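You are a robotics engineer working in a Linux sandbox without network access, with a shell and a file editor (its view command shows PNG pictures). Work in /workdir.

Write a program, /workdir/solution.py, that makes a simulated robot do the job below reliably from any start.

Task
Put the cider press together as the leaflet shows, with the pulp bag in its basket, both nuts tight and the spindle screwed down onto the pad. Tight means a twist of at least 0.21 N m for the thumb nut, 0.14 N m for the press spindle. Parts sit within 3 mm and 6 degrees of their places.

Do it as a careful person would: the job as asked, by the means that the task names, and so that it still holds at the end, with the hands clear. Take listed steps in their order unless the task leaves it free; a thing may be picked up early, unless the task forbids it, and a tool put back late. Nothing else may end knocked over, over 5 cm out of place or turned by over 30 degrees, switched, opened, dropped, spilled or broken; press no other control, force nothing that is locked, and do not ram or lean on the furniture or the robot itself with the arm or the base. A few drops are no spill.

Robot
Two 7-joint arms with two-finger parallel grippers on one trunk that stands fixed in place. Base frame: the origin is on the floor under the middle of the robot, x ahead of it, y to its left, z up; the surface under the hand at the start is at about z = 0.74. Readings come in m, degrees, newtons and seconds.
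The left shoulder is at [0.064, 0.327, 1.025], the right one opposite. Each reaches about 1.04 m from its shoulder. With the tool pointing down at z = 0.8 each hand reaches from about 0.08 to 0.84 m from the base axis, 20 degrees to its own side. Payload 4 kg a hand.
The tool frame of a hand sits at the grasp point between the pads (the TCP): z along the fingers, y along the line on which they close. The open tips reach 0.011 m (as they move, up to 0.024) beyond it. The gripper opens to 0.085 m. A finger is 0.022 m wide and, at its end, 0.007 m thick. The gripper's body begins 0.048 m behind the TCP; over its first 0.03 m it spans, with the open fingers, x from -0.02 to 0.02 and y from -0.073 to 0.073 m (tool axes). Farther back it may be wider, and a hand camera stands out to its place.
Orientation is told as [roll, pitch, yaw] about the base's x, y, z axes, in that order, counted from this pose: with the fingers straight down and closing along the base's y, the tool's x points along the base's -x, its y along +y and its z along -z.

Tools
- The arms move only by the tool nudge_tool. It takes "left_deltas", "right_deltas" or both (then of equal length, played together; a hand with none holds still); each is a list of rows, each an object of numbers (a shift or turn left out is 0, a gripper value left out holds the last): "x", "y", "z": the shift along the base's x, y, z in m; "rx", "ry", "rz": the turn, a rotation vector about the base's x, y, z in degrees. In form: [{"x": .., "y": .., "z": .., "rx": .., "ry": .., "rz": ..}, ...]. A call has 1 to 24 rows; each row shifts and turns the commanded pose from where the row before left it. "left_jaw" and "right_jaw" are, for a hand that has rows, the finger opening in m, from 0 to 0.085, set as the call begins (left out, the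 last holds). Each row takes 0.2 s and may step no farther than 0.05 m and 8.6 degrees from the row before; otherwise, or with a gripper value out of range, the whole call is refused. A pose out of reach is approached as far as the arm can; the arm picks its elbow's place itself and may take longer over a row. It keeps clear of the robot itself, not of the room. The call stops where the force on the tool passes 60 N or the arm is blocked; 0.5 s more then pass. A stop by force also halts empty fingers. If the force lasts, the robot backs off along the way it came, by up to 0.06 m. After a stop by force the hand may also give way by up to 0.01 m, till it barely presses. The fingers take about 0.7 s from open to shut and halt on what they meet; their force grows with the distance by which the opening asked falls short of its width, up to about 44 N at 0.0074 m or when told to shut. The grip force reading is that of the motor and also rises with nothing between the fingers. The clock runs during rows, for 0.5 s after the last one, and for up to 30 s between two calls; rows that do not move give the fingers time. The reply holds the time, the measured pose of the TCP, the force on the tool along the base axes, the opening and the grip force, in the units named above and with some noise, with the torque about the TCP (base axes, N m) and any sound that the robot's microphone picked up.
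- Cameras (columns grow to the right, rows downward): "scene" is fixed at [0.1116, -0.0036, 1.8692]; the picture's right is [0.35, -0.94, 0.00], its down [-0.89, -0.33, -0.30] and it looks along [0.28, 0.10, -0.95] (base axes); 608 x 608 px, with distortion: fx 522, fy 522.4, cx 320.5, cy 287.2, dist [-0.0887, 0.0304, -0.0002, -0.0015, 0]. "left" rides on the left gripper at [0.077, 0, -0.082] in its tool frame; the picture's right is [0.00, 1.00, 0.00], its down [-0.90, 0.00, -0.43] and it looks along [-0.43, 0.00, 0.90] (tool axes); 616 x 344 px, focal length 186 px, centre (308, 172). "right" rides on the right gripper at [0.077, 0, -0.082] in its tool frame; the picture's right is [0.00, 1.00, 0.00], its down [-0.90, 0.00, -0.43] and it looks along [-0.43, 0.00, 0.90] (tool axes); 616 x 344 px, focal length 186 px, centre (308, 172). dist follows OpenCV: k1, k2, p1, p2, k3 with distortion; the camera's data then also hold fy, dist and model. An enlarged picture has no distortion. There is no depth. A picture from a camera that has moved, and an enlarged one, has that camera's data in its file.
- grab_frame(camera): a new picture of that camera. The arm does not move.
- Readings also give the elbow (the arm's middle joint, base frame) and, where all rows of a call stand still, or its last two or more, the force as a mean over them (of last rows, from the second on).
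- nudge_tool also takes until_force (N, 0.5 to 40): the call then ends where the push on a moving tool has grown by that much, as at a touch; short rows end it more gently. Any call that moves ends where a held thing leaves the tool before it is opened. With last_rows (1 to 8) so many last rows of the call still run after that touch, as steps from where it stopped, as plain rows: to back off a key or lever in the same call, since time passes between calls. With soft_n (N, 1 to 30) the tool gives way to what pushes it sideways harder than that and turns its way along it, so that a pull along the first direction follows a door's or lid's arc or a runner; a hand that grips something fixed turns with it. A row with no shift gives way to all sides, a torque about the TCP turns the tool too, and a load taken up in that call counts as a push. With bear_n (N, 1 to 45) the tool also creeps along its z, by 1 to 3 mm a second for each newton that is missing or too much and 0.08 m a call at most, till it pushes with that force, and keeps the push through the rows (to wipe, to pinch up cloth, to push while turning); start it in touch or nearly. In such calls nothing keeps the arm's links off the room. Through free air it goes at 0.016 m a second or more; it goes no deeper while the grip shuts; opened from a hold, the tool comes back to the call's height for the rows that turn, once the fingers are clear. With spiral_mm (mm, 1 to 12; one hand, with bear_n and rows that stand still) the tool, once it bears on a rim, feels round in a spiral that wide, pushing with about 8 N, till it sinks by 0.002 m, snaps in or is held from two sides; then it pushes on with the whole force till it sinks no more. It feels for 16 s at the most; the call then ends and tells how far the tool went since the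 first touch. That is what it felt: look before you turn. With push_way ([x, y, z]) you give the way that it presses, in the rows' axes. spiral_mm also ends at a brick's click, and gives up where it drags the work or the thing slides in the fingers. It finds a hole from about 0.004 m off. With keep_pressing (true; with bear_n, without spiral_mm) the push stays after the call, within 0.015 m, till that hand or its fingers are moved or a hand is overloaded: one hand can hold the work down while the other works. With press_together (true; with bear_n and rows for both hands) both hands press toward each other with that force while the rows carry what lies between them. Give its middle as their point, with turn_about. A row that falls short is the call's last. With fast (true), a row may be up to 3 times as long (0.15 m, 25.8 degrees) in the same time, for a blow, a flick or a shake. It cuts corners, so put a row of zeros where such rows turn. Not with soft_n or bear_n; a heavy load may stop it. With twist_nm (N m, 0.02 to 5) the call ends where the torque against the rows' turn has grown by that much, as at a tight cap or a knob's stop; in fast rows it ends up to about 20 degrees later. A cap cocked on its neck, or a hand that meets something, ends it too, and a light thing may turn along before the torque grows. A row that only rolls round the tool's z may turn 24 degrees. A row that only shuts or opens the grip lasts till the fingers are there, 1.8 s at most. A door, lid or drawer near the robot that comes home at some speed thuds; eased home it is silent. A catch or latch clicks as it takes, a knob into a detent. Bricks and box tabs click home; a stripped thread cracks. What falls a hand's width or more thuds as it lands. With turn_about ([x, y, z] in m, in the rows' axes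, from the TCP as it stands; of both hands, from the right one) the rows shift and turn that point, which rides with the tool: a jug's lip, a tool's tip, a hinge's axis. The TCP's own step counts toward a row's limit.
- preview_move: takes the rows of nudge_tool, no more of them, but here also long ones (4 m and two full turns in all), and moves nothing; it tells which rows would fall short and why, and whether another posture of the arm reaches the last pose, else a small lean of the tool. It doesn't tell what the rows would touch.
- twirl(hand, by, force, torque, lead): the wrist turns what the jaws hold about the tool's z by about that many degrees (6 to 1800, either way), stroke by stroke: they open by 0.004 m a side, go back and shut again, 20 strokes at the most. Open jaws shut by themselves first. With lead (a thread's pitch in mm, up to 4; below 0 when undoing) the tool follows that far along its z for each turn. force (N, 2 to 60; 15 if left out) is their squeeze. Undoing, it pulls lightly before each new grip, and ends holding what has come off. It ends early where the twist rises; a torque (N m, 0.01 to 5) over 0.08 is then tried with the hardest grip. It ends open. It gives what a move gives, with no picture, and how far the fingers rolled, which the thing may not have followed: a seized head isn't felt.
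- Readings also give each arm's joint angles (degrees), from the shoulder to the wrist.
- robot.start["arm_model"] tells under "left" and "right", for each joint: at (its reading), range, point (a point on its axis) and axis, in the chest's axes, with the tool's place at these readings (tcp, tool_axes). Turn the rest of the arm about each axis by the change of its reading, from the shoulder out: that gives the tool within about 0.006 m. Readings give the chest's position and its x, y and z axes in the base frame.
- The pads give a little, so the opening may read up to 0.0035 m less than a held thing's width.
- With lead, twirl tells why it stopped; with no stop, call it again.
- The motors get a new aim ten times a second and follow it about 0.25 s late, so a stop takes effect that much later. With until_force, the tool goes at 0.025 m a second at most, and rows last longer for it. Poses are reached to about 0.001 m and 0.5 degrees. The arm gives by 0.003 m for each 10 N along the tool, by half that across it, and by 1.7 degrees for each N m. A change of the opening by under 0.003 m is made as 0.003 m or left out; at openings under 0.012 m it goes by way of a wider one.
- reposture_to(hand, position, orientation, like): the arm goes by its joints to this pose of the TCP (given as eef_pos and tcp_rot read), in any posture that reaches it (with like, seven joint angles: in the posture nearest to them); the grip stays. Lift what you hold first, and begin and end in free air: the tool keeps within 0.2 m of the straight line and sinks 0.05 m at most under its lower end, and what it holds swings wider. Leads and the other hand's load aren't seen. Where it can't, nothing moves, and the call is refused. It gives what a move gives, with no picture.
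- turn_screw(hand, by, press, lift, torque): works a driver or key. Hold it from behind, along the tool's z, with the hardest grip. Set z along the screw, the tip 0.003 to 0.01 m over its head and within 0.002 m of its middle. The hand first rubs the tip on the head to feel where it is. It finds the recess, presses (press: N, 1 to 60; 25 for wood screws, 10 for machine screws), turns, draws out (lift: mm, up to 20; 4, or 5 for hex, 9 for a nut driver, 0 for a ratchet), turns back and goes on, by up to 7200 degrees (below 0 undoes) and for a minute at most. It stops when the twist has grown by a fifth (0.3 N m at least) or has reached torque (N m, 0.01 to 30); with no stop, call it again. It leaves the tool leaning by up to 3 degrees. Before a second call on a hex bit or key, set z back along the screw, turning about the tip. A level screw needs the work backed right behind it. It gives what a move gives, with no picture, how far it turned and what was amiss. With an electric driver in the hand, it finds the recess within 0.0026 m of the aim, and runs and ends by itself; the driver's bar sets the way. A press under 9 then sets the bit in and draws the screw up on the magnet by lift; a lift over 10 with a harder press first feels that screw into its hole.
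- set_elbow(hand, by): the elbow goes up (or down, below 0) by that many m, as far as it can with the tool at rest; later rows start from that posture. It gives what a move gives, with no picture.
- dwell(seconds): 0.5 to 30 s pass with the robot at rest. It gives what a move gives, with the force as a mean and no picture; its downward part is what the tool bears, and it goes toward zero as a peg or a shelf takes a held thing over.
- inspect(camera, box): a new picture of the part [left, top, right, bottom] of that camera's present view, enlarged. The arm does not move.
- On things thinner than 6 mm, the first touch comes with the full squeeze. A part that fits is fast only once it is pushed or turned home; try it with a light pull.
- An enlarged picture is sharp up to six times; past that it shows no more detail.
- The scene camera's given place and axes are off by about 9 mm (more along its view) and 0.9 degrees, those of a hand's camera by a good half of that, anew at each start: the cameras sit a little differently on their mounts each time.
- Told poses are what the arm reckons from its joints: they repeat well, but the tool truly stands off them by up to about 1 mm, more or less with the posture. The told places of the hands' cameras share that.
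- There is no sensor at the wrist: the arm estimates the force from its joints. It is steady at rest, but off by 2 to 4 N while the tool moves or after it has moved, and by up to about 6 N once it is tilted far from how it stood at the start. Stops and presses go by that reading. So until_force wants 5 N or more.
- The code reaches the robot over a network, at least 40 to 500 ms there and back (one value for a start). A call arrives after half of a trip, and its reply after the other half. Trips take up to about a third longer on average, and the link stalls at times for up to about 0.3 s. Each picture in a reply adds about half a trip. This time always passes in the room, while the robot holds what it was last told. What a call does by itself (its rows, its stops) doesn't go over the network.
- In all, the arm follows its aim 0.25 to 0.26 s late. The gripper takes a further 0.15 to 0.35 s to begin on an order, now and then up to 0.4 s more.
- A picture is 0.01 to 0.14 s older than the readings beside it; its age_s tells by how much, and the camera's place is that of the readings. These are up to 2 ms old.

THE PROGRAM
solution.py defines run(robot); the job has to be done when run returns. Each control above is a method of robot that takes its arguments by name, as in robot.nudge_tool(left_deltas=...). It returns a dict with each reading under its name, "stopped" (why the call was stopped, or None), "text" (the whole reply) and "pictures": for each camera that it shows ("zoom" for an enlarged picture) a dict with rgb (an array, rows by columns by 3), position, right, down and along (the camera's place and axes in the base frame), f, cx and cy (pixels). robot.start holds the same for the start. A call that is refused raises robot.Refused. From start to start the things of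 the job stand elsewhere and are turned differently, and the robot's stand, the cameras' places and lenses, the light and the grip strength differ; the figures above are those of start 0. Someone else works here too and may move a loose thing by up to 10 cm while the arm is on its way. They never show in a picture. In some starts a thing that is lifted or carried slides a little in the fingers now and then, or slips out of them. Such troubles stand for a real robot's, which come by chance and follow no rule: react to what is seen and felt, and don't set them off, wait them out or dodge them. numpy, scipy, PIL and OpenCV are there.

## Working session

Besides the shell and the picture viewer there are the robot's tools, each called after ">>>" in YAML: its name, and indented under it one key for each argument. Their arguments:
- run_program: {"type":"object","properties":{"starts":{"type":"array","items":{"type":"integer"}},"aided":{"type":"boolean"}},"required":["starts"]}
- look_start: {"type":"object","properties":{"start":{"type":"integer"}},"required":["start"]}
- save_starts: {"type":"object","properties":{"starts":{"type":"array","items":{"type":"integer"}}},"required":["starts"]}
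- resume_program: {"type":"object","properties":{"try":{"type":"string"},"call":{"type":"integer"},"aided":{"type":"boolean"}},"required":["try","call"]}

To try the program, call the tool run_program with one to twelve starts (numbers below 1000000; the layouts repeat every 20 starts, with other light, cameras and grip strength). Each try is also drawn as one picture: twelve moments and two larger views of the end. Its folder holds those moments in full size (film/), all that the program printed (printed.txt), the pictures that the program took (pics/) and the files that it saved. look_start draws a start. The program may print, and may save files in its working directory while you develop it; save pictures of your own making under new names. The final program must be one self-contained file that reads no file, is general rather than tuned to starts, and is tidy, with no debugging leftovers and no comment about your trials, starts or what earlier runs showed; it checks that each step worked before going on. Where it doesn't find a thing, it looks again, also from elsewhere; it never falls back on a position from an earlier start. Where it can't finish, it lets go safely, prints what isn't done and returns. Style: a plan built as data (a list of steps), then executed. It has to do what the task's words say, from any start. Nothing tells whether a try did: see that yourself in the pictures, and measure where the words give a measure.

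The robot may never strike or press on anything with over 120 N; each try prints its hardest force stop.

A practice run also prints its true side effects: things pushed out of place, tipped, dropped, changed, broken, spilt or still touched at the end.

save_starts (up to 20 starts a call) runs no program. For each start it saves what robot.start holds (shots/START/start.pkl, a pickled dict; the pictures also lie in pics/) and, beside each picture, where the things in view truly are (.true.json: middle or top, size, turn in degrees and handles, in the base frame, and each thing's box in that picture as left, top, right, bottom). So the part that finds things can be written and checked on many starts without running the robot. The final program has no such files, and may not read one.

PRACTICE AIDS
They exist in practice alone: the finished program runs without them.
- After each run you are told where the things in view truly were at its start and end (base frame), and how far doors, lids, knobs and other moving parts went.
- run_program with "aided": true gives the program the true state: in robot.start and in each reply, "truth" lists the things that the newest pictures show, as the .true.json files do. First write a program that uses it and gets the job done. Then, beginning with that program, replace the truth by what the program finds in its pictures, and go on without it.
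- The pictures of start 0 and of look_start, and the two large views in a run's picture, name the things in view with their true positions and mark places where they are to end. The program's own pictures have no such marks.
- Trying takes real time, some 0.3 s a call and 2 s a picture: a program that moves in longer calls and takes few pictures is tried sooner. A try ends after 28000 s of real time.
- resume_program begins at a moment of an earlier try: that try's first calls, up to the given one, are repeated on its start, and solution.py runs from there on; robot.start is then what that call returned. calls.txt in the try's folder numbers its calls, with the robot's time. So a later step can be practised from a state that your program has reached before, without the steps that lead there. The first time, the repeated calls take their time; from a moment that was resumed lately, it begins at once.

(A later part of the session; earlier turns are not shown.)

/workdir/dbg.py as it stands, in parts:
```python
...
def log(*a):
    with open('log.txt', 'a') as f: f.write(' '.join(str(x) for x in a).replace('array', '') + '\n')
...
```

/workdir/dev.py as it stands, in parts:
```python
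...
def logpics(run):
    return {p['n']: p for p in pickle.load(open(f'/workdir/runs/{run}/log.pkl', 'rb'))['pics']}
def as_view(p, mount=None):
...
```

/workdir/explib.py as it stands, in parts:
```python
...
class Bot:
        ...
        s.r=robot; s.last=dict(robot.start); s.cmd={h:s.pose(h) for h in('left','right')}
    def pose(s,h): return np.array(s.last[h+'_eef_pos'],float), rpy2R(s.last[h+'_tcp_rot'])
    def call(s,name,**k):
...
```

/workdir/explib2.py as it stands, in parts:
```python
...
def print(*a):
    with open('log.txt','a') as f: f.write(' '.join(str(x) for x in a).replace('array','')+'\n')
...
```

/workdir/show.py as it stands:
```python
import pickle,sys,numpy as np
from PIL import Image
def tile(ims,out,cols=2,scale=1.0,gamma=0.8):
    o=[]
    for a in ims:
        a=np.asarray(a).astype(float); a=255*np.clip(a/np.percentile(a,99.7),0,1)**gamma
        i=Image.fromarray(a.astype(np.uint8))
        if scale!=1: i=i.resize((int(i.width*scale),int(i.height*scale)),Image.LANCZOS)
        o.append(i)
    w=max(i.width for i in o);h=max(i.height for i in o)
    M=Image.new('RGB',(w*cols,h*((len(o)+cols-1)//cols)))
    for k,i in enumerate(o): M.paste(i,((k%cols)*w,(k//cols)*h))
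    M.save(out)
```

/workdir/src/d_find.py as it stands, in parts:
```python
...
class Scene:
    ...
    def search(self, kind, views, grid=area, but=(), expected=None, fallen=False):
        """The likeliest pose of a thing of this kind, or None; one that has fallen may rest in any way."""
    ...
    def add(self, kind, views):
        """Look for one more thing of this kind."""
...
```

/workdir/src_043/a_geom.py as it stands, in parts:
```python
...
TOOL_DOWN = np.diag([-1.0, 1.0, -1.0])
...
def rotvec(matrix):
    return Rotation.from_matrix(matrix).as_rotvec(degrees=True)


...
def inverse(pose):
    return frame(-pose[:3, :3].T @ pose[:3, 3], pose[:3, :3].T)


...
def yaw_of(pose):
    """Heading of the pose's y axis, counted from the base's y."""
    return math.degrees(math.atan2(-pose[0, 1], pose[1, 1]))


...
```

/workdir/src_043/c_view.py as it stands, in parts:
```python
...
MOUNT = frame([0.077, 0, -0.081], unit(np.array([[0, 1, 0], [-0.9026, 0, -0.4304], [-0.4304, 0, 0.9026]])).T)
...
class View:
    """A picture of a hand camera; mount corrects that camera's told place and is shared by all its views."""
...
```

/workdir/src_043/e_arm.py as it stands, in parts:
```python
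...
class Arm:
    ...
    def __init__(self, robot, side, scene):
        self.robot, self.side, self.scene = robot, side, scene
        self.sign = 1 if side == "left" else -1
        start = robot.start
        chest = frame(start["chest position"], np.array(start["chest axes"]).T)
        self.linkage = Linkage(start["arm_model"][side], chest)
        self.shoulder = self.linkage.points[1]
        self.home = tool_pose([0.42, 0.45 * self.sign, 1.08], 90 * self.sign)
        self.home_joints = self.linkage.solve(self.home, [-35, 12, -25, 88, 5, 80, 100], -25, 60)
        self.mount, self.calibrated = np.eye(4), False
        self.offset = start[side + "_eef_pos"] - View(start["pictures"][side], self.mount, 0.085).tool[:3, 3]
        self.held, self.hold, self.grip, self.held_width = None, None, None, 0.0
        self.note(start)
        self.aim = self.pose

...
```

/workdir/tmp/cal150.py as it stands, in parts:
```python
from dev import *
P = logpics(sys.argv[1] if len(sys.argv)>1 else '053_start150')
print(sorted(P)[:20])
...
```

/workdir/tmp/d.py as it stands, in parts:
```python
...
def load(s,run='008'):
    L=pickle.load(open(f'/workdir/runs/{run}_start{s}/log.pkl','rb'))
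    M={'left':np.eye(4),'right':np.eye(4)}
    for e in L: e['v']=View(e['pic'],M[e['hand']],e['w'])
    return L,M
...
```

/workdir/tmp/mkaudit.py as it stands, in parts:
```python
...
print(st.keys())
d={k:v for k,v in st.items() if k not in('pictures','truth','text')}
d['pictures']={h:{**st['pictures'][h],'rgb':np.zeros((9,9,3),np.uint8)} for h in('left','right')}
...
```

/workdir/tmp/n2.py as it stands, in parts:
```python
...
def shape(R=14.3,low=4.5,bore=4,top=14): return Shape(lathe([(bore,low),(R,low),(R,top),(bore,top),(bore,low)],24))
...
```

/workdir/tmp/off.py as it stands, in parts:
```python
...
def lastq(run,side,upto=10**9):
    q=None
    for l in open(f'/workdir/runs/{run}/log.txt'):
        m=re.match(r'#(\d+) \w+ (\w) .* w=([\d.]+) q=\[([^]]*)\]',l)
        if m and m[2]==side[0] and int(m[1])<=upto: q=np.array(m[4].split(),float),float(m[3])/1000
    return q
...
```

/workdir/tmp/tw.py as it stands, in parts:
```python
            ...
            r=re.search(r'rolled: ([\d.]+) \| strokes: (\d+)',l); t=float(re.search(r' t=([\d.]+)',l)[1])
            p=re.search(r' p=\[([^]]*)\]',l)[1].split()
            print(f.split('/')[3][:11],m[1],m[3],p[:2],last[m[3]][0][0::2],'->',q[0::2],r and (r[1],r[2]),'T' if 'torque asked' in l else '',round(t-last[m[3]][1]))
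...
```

```bash
cd /workdir && cat > tmp/offs2.py <<'EOF'
from dev import *
import re
for run in ('053_start150','053_start137','053_start156'):
    D=pickle.load(open(f'runs/{run}/log.pkl','rb'))
    sn=D['snaps'][1]; st=sn['start']
    print(run)
    for i,h in enumerate(('left','right')):
        p=st['pictures'][h]
        print(h, st[h+'_eef_pos'], st[h+'_tcp_rot'], {k:v for k,v in p.items() if k!='rgb'}, st['arm_model'][h]['tcp'], st['chest position'])
    last={}
    rows={}
    for l in open(f'runs/{run}/log.txt'):
        m=re.match(r'#(\d+) \w+ ([lr]) ',l)
        if not m: continue
        q=re.search(r'p=\[([^]]*)\]',l)
        if q: last[m[2]]=np.array(q[1].split(),float)
        rows[int(m[1])]=last.get(m[2])
    for p in D['pics'][:22]:
        tool=p['told']@inverse(MOUNT); i=('left','right').index(p['hand'])
        eef=rows[p['n']]+1e3*sn['arms'][i]['offset']
        d=eef-1e3*tool[:3,3]
        print('  ',p['n'],p['hand'],round(yaw_of(tool)),d.round(1),(d@tool[:3,:3]).round(1))
EOF
./py tmp/offs2.py | sed 's/array//g; s/  */ /g' | cut -c1-520 | head -60
```

```text
053_start150
left [0.4378, 0.1402, 1.1083] [0.0, 0.0, 0.1] {'position': ([0.3659, 0.1406, 1.1811]), 'right': ([-0.0015, 1. , -0.0004]), 'down': ([0.9025, 0.0015, 0.4306]), 'along': ([ 0.4306, 0.0003, -0.9025]), 'f': 185.5, 'cx': 308.0, 'cy': 172.0, 'age_s': 0.018} [0.438, 0.1401, 0.0836] [0.0002, -0.0001, 1.0249]
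right [0.5011, -0.2099, 1.009] [0.0, 0.0, 0.1] {'position': ([ 0.4234, -0.2097, 1.0903]), 'right': ([-0.0014, 1. , -0.0003]), 'down': ([0.9027, 0.0014, 0.4303]), 'along': ([ 0.4303, 0.0002, -0.9027]), 'f': 185.5, 'cx': 308.0, 'cy': 172.0, 'age_s': 0.036} [0.501, -0.2101, -0.0158] [0.0002, -0.0001, 1.0249]
 5 left 90 [-1.3 -4. 7.8] [ 4.4 1.3 -7.6]
 7 left 90 [-1.1 -2.8 8.6] [ 4.4 1.1 -7.8]
 9 left 90 [-0.8 -2.3 8.1] [ 3.9 0.8 -7.5]
 11 left 90 [-1.1 -2.5 8.5] [ 4.2 1.1 -7.8]
 13 left 90 [-1.1 -2.5 8.4] [ 4.2 1.1 -7.7]
 15 left -8 [-4.8 0.2 8. ] [ 4.7 -0.5 -8. ]
 17 left 92 [-0.9 -4. 8.4] [ 3.9 1.1 -8.4]
 19 left 177 [ 3. -0.5 7.9] [ 3. 0.3 -7.9]
 21 left -98 [-0.6 3.4 8. ] [ 3.2 -1.1 -8. ]
 25 right -90 [ 0.6 -0.3 0.5] [-0.3 0.6 -0.5]
 27 right -90 [1. 0.3 0.2] [ 0.3 1. -0.1]
 29 right -90 [ 0.7 -0.2 0.2] [-0.2 0.7 -0.2]
 31 right -90 [ 0.7 -0.1 -0.1] [-0.1 0.7 0. ]
 33 right -90 [0.9 0.2 0.3] [ 0.3 0.9 -0.3]
 35 right 16 [ 0.9 -0.5 -0.1] [-0.7 -0.7 0.1]
 37 right -85 [ 1.1 -0.1 0.9] [-0.2 1.1 -0.9]
 39 right -170 [ 0.8 -0.5 -0.2] [0.7 0.6 0.2]
 41 right 105 [ 0.7 -0.3 -0.3] [ 0.5 -0.5 0.3]
 44 left 151 [ 2.4 -2.4 7.3] [ 3.2 0.9 -7.3]
 52 left 94 [-0.9 -4.3 7.8] [ 4.2 1.2 -7.8]
 53 left 94 [-1. -4.3 7.7] [ 4.2 1.3 -7.7]
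 55 left 94 [-0.7 -4.2 8.2] [ 4.2 0.9 -8.2]
053_start137
left [0.4395, 0.1331, 1.1124] [0.0, 0.1, 0.0] {'position': ([0.3638, 0.1326, 1.1933]), 'right': ([-0.0017, 1. , -0.0014]), 'down': ([0.9031, 0.0022, 0.4294]), 'along': ([ 0.4294, -0.0005, -0.9031]), 'f': 185.5, 'cx': 308.0, 'cy': 172.0, 'age_s': 0.108} [0.4396, 0.133, 0.0876] [-0.0, -0.0001, 1.0247]
right [0.428, -0.1691, 1.0844] [0.0, -0.2, 0.1] {'position': ([ 0.3503, -0.1684, 1.1653]), 'right': ([-0.0024, 1. , -0.0018]), 'down': ([0.9008, 0.003 , 0.4341]), 'along': ([ 0.4341, -0.0006, -0.9008]), 'f': 185.5, 'cx': 308.0, 'cy': 172.0, 'age_s': 0.103} [0.4281, -0.1693, 0.0597] [-0.0, -0.0001, 1.0247]
 5 left 90 [-0.9 0.3 0.1] [-0.3 0.9 -0.2]
 7 left 90 [-0.8 -0.1 0.9] [ 0.2 0.8 -0.8]
 9 left 90 [-1.1 0.3 -0.1] [-0.3 1.1 0. ]
 11 left 90 [-0.9 0.5 0.2] [-0.4 0.9 -0.3]
 13 left 90 [-0.9 0.4 0.2] [-0.3 0.9 -0.3]
 15 left -5 [-1.2 0.5 0.1] [ 1.3 0.4 -0.1]
 17 left 95 [-1.4 0.3 0.3] [-0.4 1.4 -0.3]
 19 left -180 [-1. 0.7 0.4] [-1. -0.7 -0.4]
 21 left -95 [-1.2 0.2 -0.2] [ 0.1 -1.3 0.2]
 25 right -90 [ 1.1 -1.3 -0.2] [-1.3 1.1 0.1]
 27 right -90 [ 0.5 -0.7 -0.1] [-0.7 0.5 -0.1]
 29 right -90 [ 0.2 -0.4 0.1] [-0.4 0.2 -0.1]
 31 right -90 [ 0.2 -0.4 -0.1] [-0.4 0.2 0. ]
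 33 right -90 [ 0.2 -0.4 -0.1] [-0.4 0.2 0. ]
 35 right 3 [ 0.4 -1. -0.6] [-0.4 -1. 0.6]
 37 right -97 [ 0.3 -0.4 -0. ] [-0.4 0.4 0. ]
 39 right 178 [ 0.7 -0.6 -0.2] [0.7 0.6 0.2]
 41 right 93 [ 0.2 -0.5 0. ] [ 0.5 -0.1 -0. ]
 45 left 132 [-0.6 0.5 0. ] [-0.8 0.1 -0. ]
 53 left 152 [-1.1 0.8 0.2] [-1.3 -0.2 -0.2]
 54 left 152 [-1.1 0.6 0.3] [-1.2 0. -0.3]
 56 left 152 [-0.8 0.6 0.8] [-1. -0.1 -0.8]
053_start156
left [0.4844, 0.2459, 1.034] [0.0, 0.0, 0.0] {'position': ([0.4069, 0.2466, 1.1149]), 'right': ([ 0.0001, 1. , -0.0011]), 'down': ([0.9026, 0.0004, 0.4305]), 'along': ([ 0.4305, -0.0011, -0.9026]), 'f': 185.5, 'cx': 308.0, 'cy': 172.0, 'age_s': 0.014} [0.4846, 0.2459, 0.0091] [-0.0001, 0.0001, 1.0249]
right [0.428, -0.169, 1.0613] [0.1, -0.1, 0.0] {'position': ([ 0.3513, -0.1702, 1.1423]), 'right': ([0.0005, 1. , 0.0009]), 'down': ([ 0.9019, -0.0008, 0.4319]), 'along': ([ 0.4319, 0.0006, -0.9019]), 'f': 185.5, 'cx': 308.0, 'cy': 172.0, 'age_s': 0.016} [0.4279, -0.1691, 0.0365] [-0.0001, 0.0001, 1.0249]
 5 left 90 [ 0.7 -0.5 0.5] [ 0.6 -0.7 -0.4]
 7 left 90 [ 0.9 -0.5 0.1] [ 0.5 -0.9 -0. ]
 9 left 90 [ 0.8 -0.9 0.3] [ 0.9 -0.8 -0.1]
 11 left 90 [ 0.9 -0.8 0.4] [ 0.8 -0.9 -0.2]
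 13 left 90 [ 0.9 -0.8 0.3] [ 0.8 -0.9 -0.1]
 15 left -12 [ 1.1 -0.2 0. ] [-1.1 0. -0. ]
 17 left 88 [ 0.5 -0.7 0.2] [ 0.7 -0.5 -0.2]
```

```bash
cd /workdir && ls shots | tr '\n' ' '; ls runs/052_start150 runs/052_start150/pics | head -20; cat > tmp/offs3.py <<'EOF'
from dev import *
for f in sorted(glob.glob('shots/*/start.pkl'), key=lambda f:int(''.join(c for c in f.split('/')[1] if c.isdigit()))):
    st=pickle.load(open(f,'rb')); out=[]
    for h in ('left','right'):
        p=st['pictures'][h]; v=View(p,np.eye(4),0.085)
        R=Rotation.from_euler("xyz", st[h+"_tcp_rot"], degrees=True).as_matrix() @ TOOL_DOWN
        out+= [np.round(1e3*(st[h+'_eef_pos']-v.tool[:3,3]),1), np.round(rotvec(R@v.tool[:3,:3].T),1), p['f'], p['rgb'].shape[:2]]
    print(f.split('/')[1], *out)
EOF
./py tmp/offs3.py | sed 's/  */ /g'
```

```text
0 1 10 11 12 13 14 15 16 17 18 19 2 3 4 5 6 7 8 9 runs/052_start150:
calls.txt
film
film.png
pics
printed.txt
solution.py

runs/052_start150/pics:
000_left.json
000_left.png
000_right.json
000_right.png
000_scene.json
000_scene.png
006_zoom.json
006_zoom.png
009_zoom.json
009_zoom.png
012_zoom.json
0 [-0.3 -1. 0.3] [ 0.1 -0. -0.1] 185.5 (344, 616) [ 0.2 0.6 -0.3] [ 0. 0. -0.1] 185.5 (344, 616)
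1 [-0.3 -0.8 -0.1] [-0. 0.1 0. ] 185.5 (344, 616) [ 0.4 0.4 -0.5] [-0. 0. 0.] 185.5 (344, 616)
2 [-0.1 -0.9 0.2] [-0.1 0. 0. ] 185.5 (344, 616) [ 0.4 0.2 -0.4] [-0.1 -0. 0. ] 185.5 (344, 616)
3 [-0.1 0.7 -0. ] [ 0. 0.1 -0.1] 185.5 (344, 616) [-0.6 -0.4 -0.2] [ 0. -0. 0.] 185.5 (344, 616)
4 [-0.6 0.9 0.1] [-0. -0. -0.] 185.5 (344, 616) [ 0. -0.9 -0.2] [-0.1 0. 0. ] 185.5 (344, 616)
5 [0.4 0.7 0.2] [-0.1 0. -0.1] 185.5 (344, 616) [-0.8 -0.7 -0.1] [-0.1 0.1 -0. ] 185.5 (344, 616)
6 [ 0.6 -0.5 0.1] [-0. -0. 0.1] 185.5 (344, 616) [-0.1 0.6 -0.2] [-0. 0. 0.1] 185.5 (344, 616)
7 [-0.1 -0.9 0.5] [ 0. -0.1 -0.1] 185.5 (344, 616) [ 0.7 0.5 -0.3] [ 0. -0. -0.1] 185.5 (344, 616)
8 [-1.1 0.5 0.4] [0.1 0. 0. ] 185.5 (344, 616) [ 0.4 -0.4 -0.1] [ 0.2 0. -0. ] 185.5 (344, 616)
9 [ 0.1 -1.1 0. ] [ 0. -0. 0.1] 185.5 (344, 616) [0. 0.9 0.2] [ 0. -0.1 0.1] 185.5 (344, 616)
10 [ 0.8 -0.6 0.2] [ 0.1 -0. -0. ] 185.5 (344, 616) [-0. 1. 0.1] [ 0. -0.1 -0. ] 185.5 (344, 616)
11 [-0.4 -0.7 -0.1] [-0. 0. -0.] 185.5 (344, 616) [ 0.4 0.2 -0.3] [0. 0. 0.] 185.5 (344, 616)
12 [-1. -0.5 0.2] [ 0.1 -0. -0.1] 185.5 (344, 616) [ 0.6 -0.2 0.2] [ 0.1 -0. -0.1] 185.5 (344, 616)
13 [ 0.3 -1. 0. ] [-0.1 0. 0. ] 185.5 (344, 616) [ 0. 0.8 -0.2] [-0. -0. -0.] 185.5 (344, 616)
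14 [-0.8 -0.4 0. ] [ 0. -0. -0.1] 185.5 (344, 616) [ 0.5 -0.3 -0.1] [ 0. -0. -0.] 185.5 (344, 616)
15 [-1.1 -0.2 -0.1] [-0.1 0. -0.1] 185.5 (344, 616) [ 0.7 -0.4 0.1] [-0.1 -0. -0.1] 185.5 (344, 616)
16 [ 0.1 -0.8 1. ] [-0. -0.1 -0. ] 185.5 (344, 616) [ 1.1 0.1 -0. ] [ 0. -0.1 -0.1] 185.5 (344, 616)
17 [-0.1 0.6 -0.3] [0. 0.2 0. ] 185.5 (344, 616) [-0.5 -0.3 -0.3] [-0. 0.1 0. ] 185.5 (344, 616)
18 [-1.2 -0.4 0.2] [-0.1 0. -0.1] 185.5 (344, 616) [ 0.7 -0.5 -0.1] [-0.1 0. -0. ] 185.5 (344, 616)
19 [-0.4 -0.7 0.1] [0. 0. 0.] 185.5 (344, 616) [ 0.5 0.4 -0.2] [ 0. -0. -0.] 185.5 (344, 616)
```

```bash
cd /workdir && head -c 900 runs/052_start150/calls.txt; echo; cat runs/052_start150/pics/000_left.json; echo; cat runs/052_start150/pics/000_right.json; echo; cat shots/10/pics/000_left.json 2>/dev/null || ls shots/10 shots/10/pics; ls -d runs/*/pics | wc -l; df -h . | tail -1
```

```text
1 3.3 s nudge_tool
2 5.1 s reposture_to
3 8.3 s nudge_tool
4 10.0 s nudge_tool
5 10.1 s inspect
6 12.6 s nudge_tool
7 12.8 s inspect
8 15.2 s nudge_tool
9 15.3 s inspect
10 16.3 s nudge_tool
11 16.5 s inspect
12 18.1 s nudge_tool
13 18.3 s inspect
14 31.4 s nudge_tool
15 31.5 s inspect
16 35.0 s nudge_tool
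17 35.1 s inspect
18 38.1 s nudge_tool
19 38.3 s inspect
20 41.3 s nudge_tool
21 41.5 s inspect
22 47.9 s nudge_tool
23 50.1 s reposture_to
24 51.8 s nudge_tool
25 51.9 s inspect
26 54.5 s nudge_tool
27 54.7 s inspect
28 57.1 s nudge_tool
29 57.3 s inspect
30 58.3 s nudge_tool
31 58.4 s inspect
32 60.0 s nudge_tool
33 60.2 s inspect
34 72.2 s nudge_tool
35 72.4 s inspect
36 75.8 s nudge_tool
37 76.0 s inspect
38 79.1 s nudge_tool
39 79.3 s inspect
40 82.3 s nudge_tool
41 82.5 s inspect
42 117.4 s nudge_tool
43 120.3 s nudge_tool
44 120.4 s inspect
45 121.8 s nudge_tool
46 123.8 s nudge
{"position": [0.3659, 0.1406, 1.1811], "right": [-0.0015, 1.0, -0.0004], "down": [0.9025, 0.0015, 0.4306], "along": [0.4306, 0.0003, -0.9025], "f": 185.5, "cx": 308.0, "cy": 172.0, "age_s": 0.018}
{"position": [0.4234, -0.2097, 1.0903], "right": [-0.0014, 1.0, -0.0003], "down": [0.9027, 0.0014, 0.4303], "along": [0.4303, 0.0002, -0.9027], "f": 185.5, "cx": 308.0, "cy": 172.0, "age_s": 0.036}
{"position": [0.3401, 0.1931, 1.1951], "right": [-0.0008, 1.0, -0.001], "down": [0.9035, 0.0012, 0.4286], "along": [0.4286, -0.0005, -0.9035], "f": 185.5, "cx": 308.0, "cy": 172.0, "age_s": 0.046}39
/dev/vda        252G  4.7G   77G   6% /
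```

>>> save_starts:
  starts: [900,901,902,903,904,905,906,907,908,909,910,911,912,913,914,915,916,917,918,150]

```text
shots/900: start.pkl, pics/000_scene.true.json, pics/000_right.true.json, pics/000_left.true.json
shots/901: start.pkl, pics/000_scene.true.json, pics/000_right.true.json, pics/000_left.true.json
shots/902: start.pkl, pics/000_scene.true.json, pics/000_right.true.json, pics/000_left.true.json
shots/903: start.pkl, pics/000_scene.true.json, pics/000_right.true.json, pics/000_left.true.json
shots/904: start.pkl, pics/000_scene.true.json, pics/000_right.true.json, pics/000_left.true.json
shots/905: start.pkl, pics/000_scene.true.json, pics/000_right.true.json, pics/000_left.true.json
shots/906: start.pkl, pics/000_scene.true.json, pics/000_right.true.json, pics/000_left.true.json
shots/907: start.pkl, pics/000_scene.true.json, pics/000_right.true.json, pics/000_left.true.json
shots/908: start.pkl, pics/000_scene.true.json, pics/000_right.true.json, pics/000_left.true.json
shots/909: start.pkl, pics/000_scene.true.json, pics/000_right.true.json, pics/000_left.true.json
shots/910: start.pkl, pics/000_scene.true.json, pics/000_right.true.json, pics/000_left.true.json
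shots/911: start.pkl, pics/000_scene.true.json, pics/000_right.true.json, pics/000_left.true.json
shots/912: start.pkl, pics/000_scene.true.json, pics/000_right.true.json, pics/000_left.true.json
shots/913: start.pkl, pics/000_scene.true.json, pics/000_right.true.json, pics/000_left.true.json
shots/914: start.pkl, pics/000_scene.true.json, pics/000_right.true.json, pics/000_left.true.json
shots/915: start.pkl, pics/000_scene.true.json, pics/000_right.true.json, pics/000_left.true.json
shots/916: start.pkl, pics/000_scene.true.json, pics/000_right.true.json, pics/000_left.true.json
shots/917: start.pkl, pics/000_scene.true.json, pics/000_right.true.json, pics/000_left.true.json
shots/918: start.pkl, pics/000_scene.true.json, pics/000_right.true.json, pics/000_left.true.json
shots/150: start.pkl, pics/000_scene.true.json, pics/000_right.true.json, pics/000_left.true.json
```

```bash
cd /workdir; ./py tmp/offs3.py | sed 's/  */ /g; s/185.5 (344, 616)//g' | tail -20; ./py - <<'EOF'
import pickle
st=pickle.load(open('/workdir/shots/150/start.pkl','rb'))
print(list(st)); print(st.get('text','')[:1500])
EOF
```

```text
150 [-5.1 -0.5 8.2] [0. 0. 0.]  [ 0.7 -0.3 -0.3] [ 0. -0. 0.] 
900 [ 0.6 -0.5 -0.1] [ 0.1 0.1 -0.1]  [-0.4 0.6 -0.3] [ 0.1 0.1 -0. ] 
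901 [-0.8 -0.1 0.2] [ 0.1 -0.1 0. ]  [ 0.5 -0.4 0.5] [-0. -0. -0.1] 
902 [-0.9 0.4 0.2] [ 0.1 0.1 -0.1]  [-0.1 -1. -0.4] [ 0.1 0. -0.1] 
903 [ 0.3 0.6 -0.3] [ 0. 0.1 -0. ]  [-0.7 -0.1 -0.5] [-0. 0.1 -0. ] 
904 [-0.6 0.1 0.1] [ 0. -0.1 0. ]  [ 0.4 -0.6 0.2] [ 0. -0.1 -0. ] 
905 [-0.4 -0.5 0.1] [ 0. -0. 0.]  [ 0.8 0.7 -0. ] [0. 0. 0.1] 
906 [-1.2 -0.1 0.3] [ 0.1 -0. -0. ]  [ 0.7 -0.4 0.2] [ 0.1 -0. -0.1] 
907 [-0.3 1. 0.1] [0. 0.1 0.1]  [-0.5 -0.8 0.1] [0.1 0.1 0.1] 
908 [1.1 0.5 0.4] [ 0. -0. -0.]  [-1. 0.2 -0.2] [ 0.1 -0. 0. ] 
909 [-0.6 0.9 0.2] [ 0.1 -0. -0.1]  [-0.1 -0.9 -0.2] [ 0. -0. -0.1] 
910 [ 0.6 -0.1 0.1] [ 0. -0.1 0. ]  [-0.5 0.6 -0.2] [ 0.1 -0. 0. ] 
911 [-0.9 0.1 0.1] [ 0. 0.1 -0. ]  [ 0.2 -0.4 -0.2] [ 0. -0. -0.] 
912 [-1.3 -0.5 0.3] [ 0. 0. -0.1]  [ 0.7 -0.2 -0.1] [ 0. -0. -0.1] 
913 [ 0.5 -0.2 -0.1] [ 0.1 -0.1 -0.1]  [-0.5 0.6 0.2] [ 0. -0.1 -0.1] 
914 [0.2 1.4 0.3] [0. 0.1 0.1]  [-3.2 -0.3 4.1] [0.1 0.1 0.1] 
915 [-0.8 0.3 -0.1] [ 0.1 -0. 0. ]  [ 0. -0.7 -0.2] [ 0. -0. 0.] 
916 [-1.2 -0.5 0.9] [-0. -0. 0.1]  [ 0.9 0.1 -0. ] [-0. -0.1 0. ] 
917 [0.6 0.1 0. ] [-0. -0. 0.]  [-0.8 0.3 -0.1] [-0.1 -0. 0. ] 
918 [-0.1 1.1 0.2] [0. 0.1 0.1]  [-0.7 -0.6 0. ] [-0. -0. 0.1] 
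['stopped', 'text', 'time_s', 'left_eef_pos', 'left_tcp_rot', 'left_ft_force', 'left_wrist_torque', 'left_gripper_width', 'left_gripper_force', 'left_joint angles', 'left_elbow', 'right_eef_pos', 'right_tcp_rot', 'right_ft_force', 'right_wrist_torque', 'right_gripper_width', 'right_gripper_force', 'right_joint angles', 'right_elbow', 'chest position', 'chest axes', 'pictures', 'arm_model']
time_s: 0.0
left_eef_pos: [0.4378, 0.1402, 1.1083]
left_tcp_rot: [0.0, 0.0, 0.1]
left_ft_force: [0.0, 0.0, 0.0]
left_wrist_torque: [0.0, 0.0, 0.0]
left_gripper_width: 0.0853
left_gripper_force: 0.1
left_joint angles: [6.6, 17.2, -28.3, 76.7, 8.1, 88.0, 145.8]
left_elbow: [0.1811, 0.322, 1.4283]
right_eef_pos: [0.5011, -0.2099, 1.009]
right_tcp_rot: [0.0, 0.0, 0.1]
right_ft_force: [0.0, 0.0, 0.0]
right_wrist_torque: [0.0, 0.0, 0.0]
right_gripper_width: 0.0853
right_gripper_force: 0.0
right_joint angles: [-18.8, 32.3, -56.3, 84.5, 27.1, 77.6, 140.9]
right_elbow: [0.266, -0.409, 1.3828]
chest position: [0.0002, -0.0001, 1.0249]
chest axes: [[1.0, 0.0004, 0.0], [-0.0004, 1.0, 0.0], [0.0, 0.0, 1.0]]
```

>>> save_starts:
  starts: [920,921,922,923,924,925,926,927,928,929,930,931,932,933,934,935,936,937,938,939]

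```text
shots/920: start.pkl, pics/000_scene.true.json, pics/000_right.true.json, pics/000_left.true.json
shots/921: start.pkl, pics/000_scene.true.json, pics/000_right.true.json, pics/000_left.true.json
shots/922: start.pkl, pics/000_scene.true.json, pics/000_right.true.json, pics/000_left.true.json
shots/923: start.pkl, pics/000_scene.true.json, pics/000_right.true.json, pics/000_left.true.json
shots/924: start.pkl, pics/000_scene.true.json, pics/000_right.true.json, pics/000_left.true.json
shots/925: start.pkl, pics/000_scene.true.json, pics/000_right.true.json, pics/000_left.true.json
shots/926: start.pkl, pics/000_scene.true.json, pics/000_right.true.json, pics/000_left.true.json
shots/927: start.pkl, pics/000_scene.true.json, pics/000_right.true.json, pics/000_left.true.json
shots/928: start.pkl, pics/000_scene.true.json, pics/000_right.true.json, pics/000_left.true.json
shots/929: start.pkl, pics/000_scene.true.json, pics/000_right.true.json, pics/000_left.true.json
shots/930: start.pkl, pics/000_scene.true.json, pics/000_right.true.json, pics/000_left.true.json
shots/931: start.pkl, pics/000_scene.true.json, pics/000_right.true.json, pics/000_left.true.json
shots/932: start.pkl, pics/000_scene.true.json, pics/000_right.true.json, pics/000_left.true.json
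shots/933: start.pkl, pics/000_scene.true.json, pics/000_right.true.json, pics/000_left.true.json
shots/934: start.pkl, pics/000_scene.true.json, pics/000_right.true.json, pics/000_left.true.json
shots/935: start.pkl, pics/000_scene.true.json, pics/000_right.true.json, pics/000_left.true.json
shots/936: start.pkl, pics/000_scene.true.json, pics/000_right.true.json, pics/000_left.true.json
shots/937: start.pkl, pics/000_scene.true.json, pics/000_right.true.json, pics/000_left.true.json
shots/938: start.pkl, pics/000_scene.true.json, pics/000_right.true.json, pics/000_left.true.json
shots/939: start.pkl, pics/000_scene.true.json, pics/000_right.true.json, pics/000_left.true.json
```

>>> save_starts:
  starts: [940,941,942,943,944,945,946,947,948,949,950,951,952,953,954,955,956,957,958,959]

```text
shots/940: start.pkl, pics/000_scene.true.json, pics/000_right.true.json, pics/000_left.true.json
shots/941: start.pkl, pics/000_scene.true.json, pics/000_right.true.json, pics/000_left.true.json
shots/942: start.pkl, pics/000_scene.true.json, pics/000_right.true.json, pics/000_left.true.json
shots/943: start.pkl, pics/000_scene.true.json, pics/000_right.true.json, pics/000_left.true.json
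shots/944: start.pkl, pics/000_scene.true.json, pics/000_right.true.json, pics/000_left.true.json
shots/945: start.pkl, pics/000_scene.true.json, pics/000_right.true.json, pics/000_left.true.json
shots/946: start.pkl, pics/000_scene.true.json, pics/000_right.true.json, pics/000_left.true.json
shots/947: start.pkl, pics/000_scene.true.json, pics/000_right.true.json, pics/000_left.true.json
shots/948: start.pkl, pics/000_scene.true.json, pics/000_right.true.json, pics/000_left.true.json
shots/949: start.pkl, pics/000_scene.true.json, pics/000_right.true.json, pics/000_left.true.json
shots/950: start.pkl, pics/000_scene.true.json, pics/000_right.true.json, pics/000_left.true.json
shots/951: start.pkl, pics/000_scene.true.json, pics/000_right.true.json, pics/000_left.true.json
shots/952: start.pkl, pics/000_scene.true.json, pics/000_right.true.json, pics/000_left.true.json
shots/953: start.pkl, pics/000_scene.true.json, pics/000_right.true.json, pics/000_left.true.json
shots/954: start.pkl, pics/000_scene.true.json, pics/000_right.true.json, pics/000_left.true.json
shots/955: start.pkl, pics/000_scene.true.json, pics/000_right.true.json, pics/000_left.true.json
shots/956: start.pkl, pics/000_scene.true.json, pics/000_right.true.json, pics/000_left.true.json
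shots/957: start.pkl, pics/000_scene.true.json, pics/000_right.true.json, pics/000_left.true.json
shots/958: start.pkl, pics/000_scene.true.json, pics/000_right.true.json, pics/000_left.true.json
shots/959: start.pkl, pics/000_scene.true.json, pics/000_right.true.json, pics/000_left.true.json
```

>>> save_starts:
  starts: [960,961,962,963,964,965,966,967,968,969,970,971,972,973,974,975,976,977,978,979]

```text
shots/960: start.pkl, pics/000_scene.true.json, pics/000_right.true.json, pics/000_left.true.json
shots/961: start.pkl, pics/000_scene.true.json, pics/000_right.true.json, pics/000_left.true.json
shots/962: start.pkl, pics/000_scene.true.json, pics/000_right.true.json, pics/000_left.true.json
shots/963: start.pkl, pics/000_scene.true.json, pics/000_right.true.json, pics/000_left.true.json
shots/964: start.pkl, pics/000_scene.true.json, pics/000_right.true.json, pics/000_left.true.json
shots/965: start.pkl, pics/000_scene.true.json, pics/000_right.true.json, pics/000_left.true.json
shots/966: start.pkl, pics/000_scene.true.json, pics/000_right.true.json, pics/000_left.true.json
shots/967: start.pkl, pics/000_scene.true.json, pics/000_right.true.json, pics/000_left.true.json
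shots/968: start.pkl, pics/000_scene.true.json, pics/000_right.true.json, pics/000_left.true.json
shots/969: start.pkl, pics/000_scene.true.json, pics/000_right.true.json, pics/000_left.true.json
shots/970: start.pkl, pics/000_scene.true.json, pics/000_right.true.json, pics/000_left.true.json
shots/971: start.pkl, pics/000_scene.true.json, pics/000_right.true.json, pics/000_left.true.json
shots/972: start.pkl, pics/000_scene.true.json, pics/000_right.true.json, pics/000_left.true.json
shots/973: start.pkl, pics/000_scene.true.json, pics/000_right.true.json, pics/000_left.true.json
shots/974: start.pkl, pics/000_scene.true.json, pics/000_right.true.json, pics/000_left.true.json
shots/975: start.pkl, pics/000_scene.true.json, pics/000_right.true.json, pics/000_left.true.json
shots/976: start.pkl, pics/000_scene.true.json, pics/000_right.true.json, pics/000_left.true.json
shots/977: start.pkl, pics/000_scene.true.json, pics/000_right.true.json, pics/000_left.true.json
shots/978: start.pkl, pics/000_scene.true.json, pics/000_right.true.json, pics/000_left.true.json
shots/979: start.pkl, pics/000_scene.true.json, pics/000_right.true.json, pics/000_left.true.json
```

>>> save_starts:
  starts: [980,981,982,983,984,985,986,987,988,989,990,991,992,993,994,995,996,997,998,999]

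```text
shots/980: start.pkl, pics/000_scene.true.json, pics/000_right.true.json, pics/000_left.true.json
shots/981: start.pkl, pics/000_scene.true.json, pics/000_right.true.json, pics/000_left.true.json
shots/982: start.pkl, pics/000_scene.true.json, pics/000_right.true.json, pics/000_left.true.json
shots/983: start.pkl, pics/000_scene.true.json, pics/000_right.true.json, pics/000_left.true.json
shots/984: start.pkl, pics/000_scene.true.json, pics/000_right.true.json, pics/000_left.true.json
shots/985: start.pkl, pics/000_scene.true.json, pics/000_right.true.json, pics/000_left.true.json
shots/986: start.pkl, pics/000_scene.true.json, pics/000_right.true.json, pics/000_left.true.json
shots/987: start.pkl, pics/000_scene.true.json, pics/000_right.true.json, pics/000_left.true.json
shots/988: start.pkl, pics/000_scene.true.json, pics/000_right.true.json, pics/000_left.true.json
shots/989: start.pkl, pics/000_scene.true.json, pics/000_right.true.json, pics/000_left.true.json
shots/990: start.pkl, pics/000_scene.true.json, pics/000_right.true.json, pics/000_left.true.json
shots/991: start.pkl, pics/000_scene.true.json, pics/000_right.true.json, pics/000_left.true.json
shots/992: start.pkl, pics/000_scene.true.json, pics/000_right.true.json, pics/000_left.true.json
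shots/993: start.pkl, pics/000_scene.true.json, pics/000_right.true.json, pics/000_left.true.json
shots/994: start.pkl, pics/000_scene.true.json, pics/000_right.true.json, pics/000_left.true.json
shots/995: start.pkl, pics/000_scene.true.json, pics/000_right.true.json, pics/000_left.true.json
shots/996: start.pkl, pics/000_scene.true.json, pics/000_right.true.json, pics/000_left.true.json
shots/997: start.pkl, pics/000_scene.true.json, pics/000_right.true.json, pics/000_left.true.json
shots/998: start.pkl, pics/000_scene.true.json, pics/000_right.true.json, pics/000_left.true.json
shots/999: start.pkl, pics/000_scene.true.json, pics/000_right.true.json, pics/000_left.true.json
```

```bash
cd /workdir; cat > tmp/offs4.py <<'EOF'
from dev import *
G=[];F=set()
for f in sorted(glob.glob('shots/*/start.pkl'), key=lambda f:int(f.split('/')[1])):
    st=pickle.load(open(f,'rb'))
    for h in ('left','right'):
        p=st['pictures'][h]; v=View({**p,'rgb':p['rgb'][:9,:9]},np.eye(4),0.085)
        R=Rotation.from_euler("xyz", st[h+"_tcp_rot"], degrees=True).as_matrix() @ TOOL_DOWN
        g=1e3*(st[h+'_eef_pos']-v.tool[:3,3]); r=rotvec(R@v.tool[:3,:3].T); F.add((p['f'],p['cx'],p['cy'],p['rgb'].shape, tuple(sorted(p))))
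        G.append(np.r_[g,r])
        if abs(g[2])>0.7 or np.linalg.norm(g)>1.6 or np.abs(r).max()>0.25: print(f.split('/')[1],h,g.round(1),r.round(2),st[h+'_tcp_rot'], 'rest', (g-g[2]/p['along'][2]*np.array(p['along'])).round(1))
G=np.array(G); ok=np.abs(G[:,2])<1.2
print(len(G), G[ok].mean(0), G[ok].std(0), F)
print(np.histogram(G[:,2],np.r_[-2,np.arange(-1,1.6,.2),3,5,20]))
EOF
./py tmp/offs4.py | sed 's/  */ /g'
```

```text
16 left [ 0.1 -0.8 1. ] [-0.01 -0.06 -0.01] [0.0, 0.0, 0.1] rest [ 0.6 -0.8 0. ]
150 left [-5.1 -0.5 8.2] [0.02 0.01 0.01] [0.0, 0.0, 0.1] rest [-1.2 -0.5 0. ]
914 right [-3.2 -0.3 4.1] [0.08 0.1 0.07] [-0.1, 0.0, 0.0] rest [-1.3 -0.4 0. ]
916 left [-1.2 -0.5 0.9] [-0.03 -0.03 0.1 ] [-0.1, 0.0, 0.0] rest [-0.7 -0.5 -0. ]
927 left [1.9 0.6 1.1] [ 0.05 -0.03 -0.09] [0.0, 0.0, 0.0] rest [2.5 0.6 0. ]
947 right [1.8 0.4 1.1] [0.05 0.04 0.01] [0.0, 0.0, 0.0] rest [2.4 0.4 0. ]
988 left [-0.7 0.7 1.1] [-0.09 -0. 0.02] [0.0, 0.1, 0.0] rest [-0.1 0.7 0. ]
990 right [-0.4 0.4 2.6] [ 0.01 -0.06 0.05] [0.1, -0.1, -0.1] rest [0.9 0.4 0. ]
240 [-0.0702 0.0038 0.0196 0.0063 0.0065 -0.0017] [0.6731 0.6389 0.2737 0.0583 0.0564 0.0612] {(185.5, 308.0, 172.0, (344, 616, 3), ('age_s', 'along', 'cx', 'cy', 'down', 'f', 'position', 'rgb', 'right'))}
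(array([ 0, 0, 1, 6, 42, 65, 75, 33, 10, 0, 2, 3, 0, 1, 1, 1]), array([-2. , -1. , -0.8, -0.6, -0.4, -0.2, -0. , 0.2, 0.4, 0.6, 0.8, 1. , 1.2, 1.4, 3. , 5. , 20. ]))
```

```bash
cd /workdir && cat > tmp/offs5.py <<'EOF'
from dev import *
import re
for run in sorted(glob.glob('runs/053_*')):
    D=pickle.load(open(f'{run}/log.pkl','rb')); sn=D['snaps'][1]
    last={}; rows={}
    for l in open(f'{run}/log.txt'):
        m=re.match(r'#(\d+) \w+ ([lr]) ',l)
        if not m: continue
        q=re.search(r'p=\[([^]]*)\]',l)
        if q: last[m[2]]=np.array(q[1].split(),float)
        rows[int(m[1])]=last.get(m[2])
    for i,h in enumerate(('left','right')):
        A=[];b=[];P=[]
        for p in D['pics']:
            if p['hand']!=h: continue
            tool=p['told']@inverse(MOUNT); d=rows[p['n']]+1e3*sn['arms'][i]['offset']-1e3*tool[:3,3]
            A.append(np.c_[np.eye(3)[:,:2],tool[:3,:3]]); b.append(d); P.append(tool[:3,3])
        x=np.linalg.lstsq(np.concatenate(A),np.concatenate(b),rcond=None)[0]
        r=np.array(b)-np.array(A)@x; P=np.array(P)
        far=np.abs(P[:,1])>0.35
        print(run[5:],h,len(b),'fixed',x[:2].round(2),'lever',x[2:].round(2),'used',(1e3*sn['arms'][i]['offset']).round(1),'sd',r.std(0).round(2),'far',far.sum(),r[far].mean(0).round(2))
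EOF
./py tmp/offs5.py | sed 's/  */ /g'; grep -H "CONFIRM" runs/053_start1{37,56,57,61,62,63,64}/log.txt | grep -v stave | sed 's/runs.053_start//; s/.log.txt:CONFIRM//; s/  */ /g'
```

```text
053_start137 left 116 fixed [-1.07 0.58] lever [ 0.23 -0.12 -0.24] used [-1.2 0.5 0.2] sd [0.3 0.29 0.38] far 6 [-0.07 -0.15 -0.01]
053_start137 right 56 fixed [ 0.33 -0.72] lever [0.1 0.03 0.04] used [ 0.4 -0.7 -0.2] sd [0.34 0.29 0.36] far 4 [ 0.05 -0.21 -0.39]
053_start150 left 359 fixed [-1.03 -0.39] lever [ 3.84 0.01 -8. ] used [-5.1 -0.5 8.2] sd [0.23 0.26 0.25] far 3 [-0.05 0.07 -0.07]
053_start150 right 62 fixed [ 0.81 -0.34] lever [0.07 0.06 0.01] used [ 0.7 -0.3 -0.3] sd [0.24 0.25 0.24] far 1 [-0.22 -0.02 0.46]
053_start156 left 142 fixed [ 0.8 -0.43] lever [ 0.11 0.04 -0.15] used [ 0.5 -0.6 0.1] sd [0.25 0.34 0.27] far 16 [-0.14 -0.15 0.05]
053_start156 right 49 fixed [-0.34 0.91] lever [0.07 0.07 0.17] used [-0.4 1.2 -0.1] sd [0.23 0.29 0.23] far 4 [-0.15 -0.01 -0.08]
053_start157 left 119 fixed [-0.22 -0.68] lever [ 0.15 0.18 -0.04] used [-0.3 -0.6 -0.2] sd [0.21 0.24 0.27] far 9 [ 0. -0.05 -0.03]
053_start157 right 51 fixed [0.51 0.45] lever [-0.01 0.13 0.18] used [ 0.1 0.5 -0.3] sd [0.23 0.21 0.32] far 3 [ 0.04 -0.15 0.01]
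053_start161 left 109 fixed [-0.69 -0.08] lever [ 0.03 -0.06 -0.04] used [-1. -0.2 0. ] sd [0.25 0.25 0.28] far 9 [-0.14 0.11 -0.01]
053_start161 right 40 fixed [ 0.58 -0.3 ] lever [ 0.03 -0.23 0.18] used [ 0.2 -0.4 -0.4] sd [0.28 0.27 0.3 ] far 1 [ 0.48 -0.07 0.35]
053_start162 left 105 fixed [-0.29 -1.02] lever [ 0.11 -0.01 -0.03] used [-0.2 -0.9 0.2] sd [0.29 0.3 0.37] far 13 [-0. 0.12 0.09]
053_start162 right 58 fixed [0.75 0.36] lever [-0.02 -0.06 -0.01] used [ 0.5 0.6 -0.2] sd [0.27 0.26 0.52] far 5 [ 0.03 -0.14 -0.23]
053_start163 left 101 fixed [ 0.31 -1.15] lever [ 0.13 0.01 -0.13] used [ 0.5 -0.8 0.4] sd [0.27 0.3 0.24] far 12 [ 0.01 -0. 0.06]
053_start163 right 48 fixed [0.39 0.78] lever [0.21 0.06 0.11] used [0.4 0.9 0.2] sd [0.23 0.2 0.46] far 3 [0.03 0.03 0.03]
053_start164 left 117 fixed [0.14 0.83] lever [ 0.12 -0.06 -0.12] used [-0.1 0.7 0.3] sd [0.29 0.32 0.27] far 4 [ 0.09 0.07 -0.02]
053_start164 right 57 fixed [-0.51 -0.53] lever [0.13 0.09 0.08] used [-0.4 -0.5 -0.3] sd [0.29 0.37 0.36] far 3 [ 0.12 0.01 -0.06]
137 pocket ring True [-0.5 -0.6 0. 0. 0. 0.1] 
137 top hoop True [-0.5 0.2 0. 0. 0. -0. ] 
137 pulp bag True [ 0. -0.9 0. 0. 0. 0. ] 
137 pressing plate True [-0.7 -0.5 0. 0. 0. 0. ] 
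137 pressure pad True [-0.1 -0.1 0. 0. 0. 0. ] 
137 cross beam True [-0.7 0.6 0. 0. 0. -0. ] 
156 pocket ring True [ 0.4 0.2 0. 0. 0. -0.1] 
156 top hoop True [ 0.6 -0.4 0. 0. 0. 0.2] 
156 pulp bag True [-0.4 -0.9 0. 0. 0. 0. ] 
156 pressing plate True [0.5 0.1 0. 0. 0. 0. ] 
156 pressure pad True [-0.3 -0.2 0. 0. 0. 0. ] 
156 cross beam True [ 0.6 -0.5 0. 0. 0. -0.2] 
157 pocket ring True [ 0.7 -0. 0. 0. 0. 0.3] 
157 top hoop True [ 0.4 0.6 0. 0. 0. -0.3] 
157 pulp bag True [-1. -0.5 0. 0. 0. 0. ] 
157 pressing plate True [-0.1 0.7 0. 0. 0. 0. ] 
157 pressure pad True [-0.6 1.1 0. 0. 0. 0. ] 
157 cross beam True [-0.2 0.1 0. 0. 0. -0.4] 
161 pocket ring True [ 0.2 -0.5 0. 0. 0. 0.3] 
161 top hoop True [-0.1 0.6 0. 0. 0. -0.2] 
161 pulp bag True [ 0.3 -0.7 0. 0. 0. 0. ] 
161 pressing plate True [0.2 0.7 0. 0. 0. 0. ] 
161 pressure pad True [ 0.5 -0.2 0. 0. 0. 0. ] 
161 cross beam True [0.1 0.2 0. 0. 0. 0.3] 
162 pocket ring True [0.6 0.6 0. 0. 0. 0.1] 
162 top hoop True [-0.4 1.1 0. 0. 0. 0. ] 
162 pulp bag True [-0.3 1.5 0. 0. 0. 0. ] 
162 pressing plate True [ 0.5 -0.5 0. 0. 0. 0. ] 
162 pressure pad True [0. 0.6 0. 0. 0. 0. ] 
162 cross beam True [0. 0.3 0. 0. 0. 0.2] 
163 pocket ring True [-0.4 0. 0. 0. 0. -0.1] 
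163 top hoop True [ 0.2 -0.1 0. 0. 0. -0.5] 
163 pulp bag True [-0.5 -0.3 0. 0. 0. 0. ] 
163 pressing plate True [-0.5 -0.7 0. 0. 0. 0. ] 
163 pressure pad True [ 0.1 -0.2 0. 0. 0. 0. ] 
163 cross beam True [-0.1 0.1 0. 0. 0. 0.2] 
164 pocket ring True [ 0.1 -0.8 0. 0. 0. 0.3] 
164 top hoop True [ 0.4 -0.1 0. 0. 0. 0. ] 
164 pulp bag True [-0.3 -0.3 0. 0. 0. 0. ] 
164 pressing plate True [ 0.3 -0.5 0. 0. 0. 0. ] 
164 pressure pad True [ 0.3 -0.6 0. 0. 0. 0. ] 
164 cross beam True [0.7 0.2 0. 0. 0. 0.1] 
```

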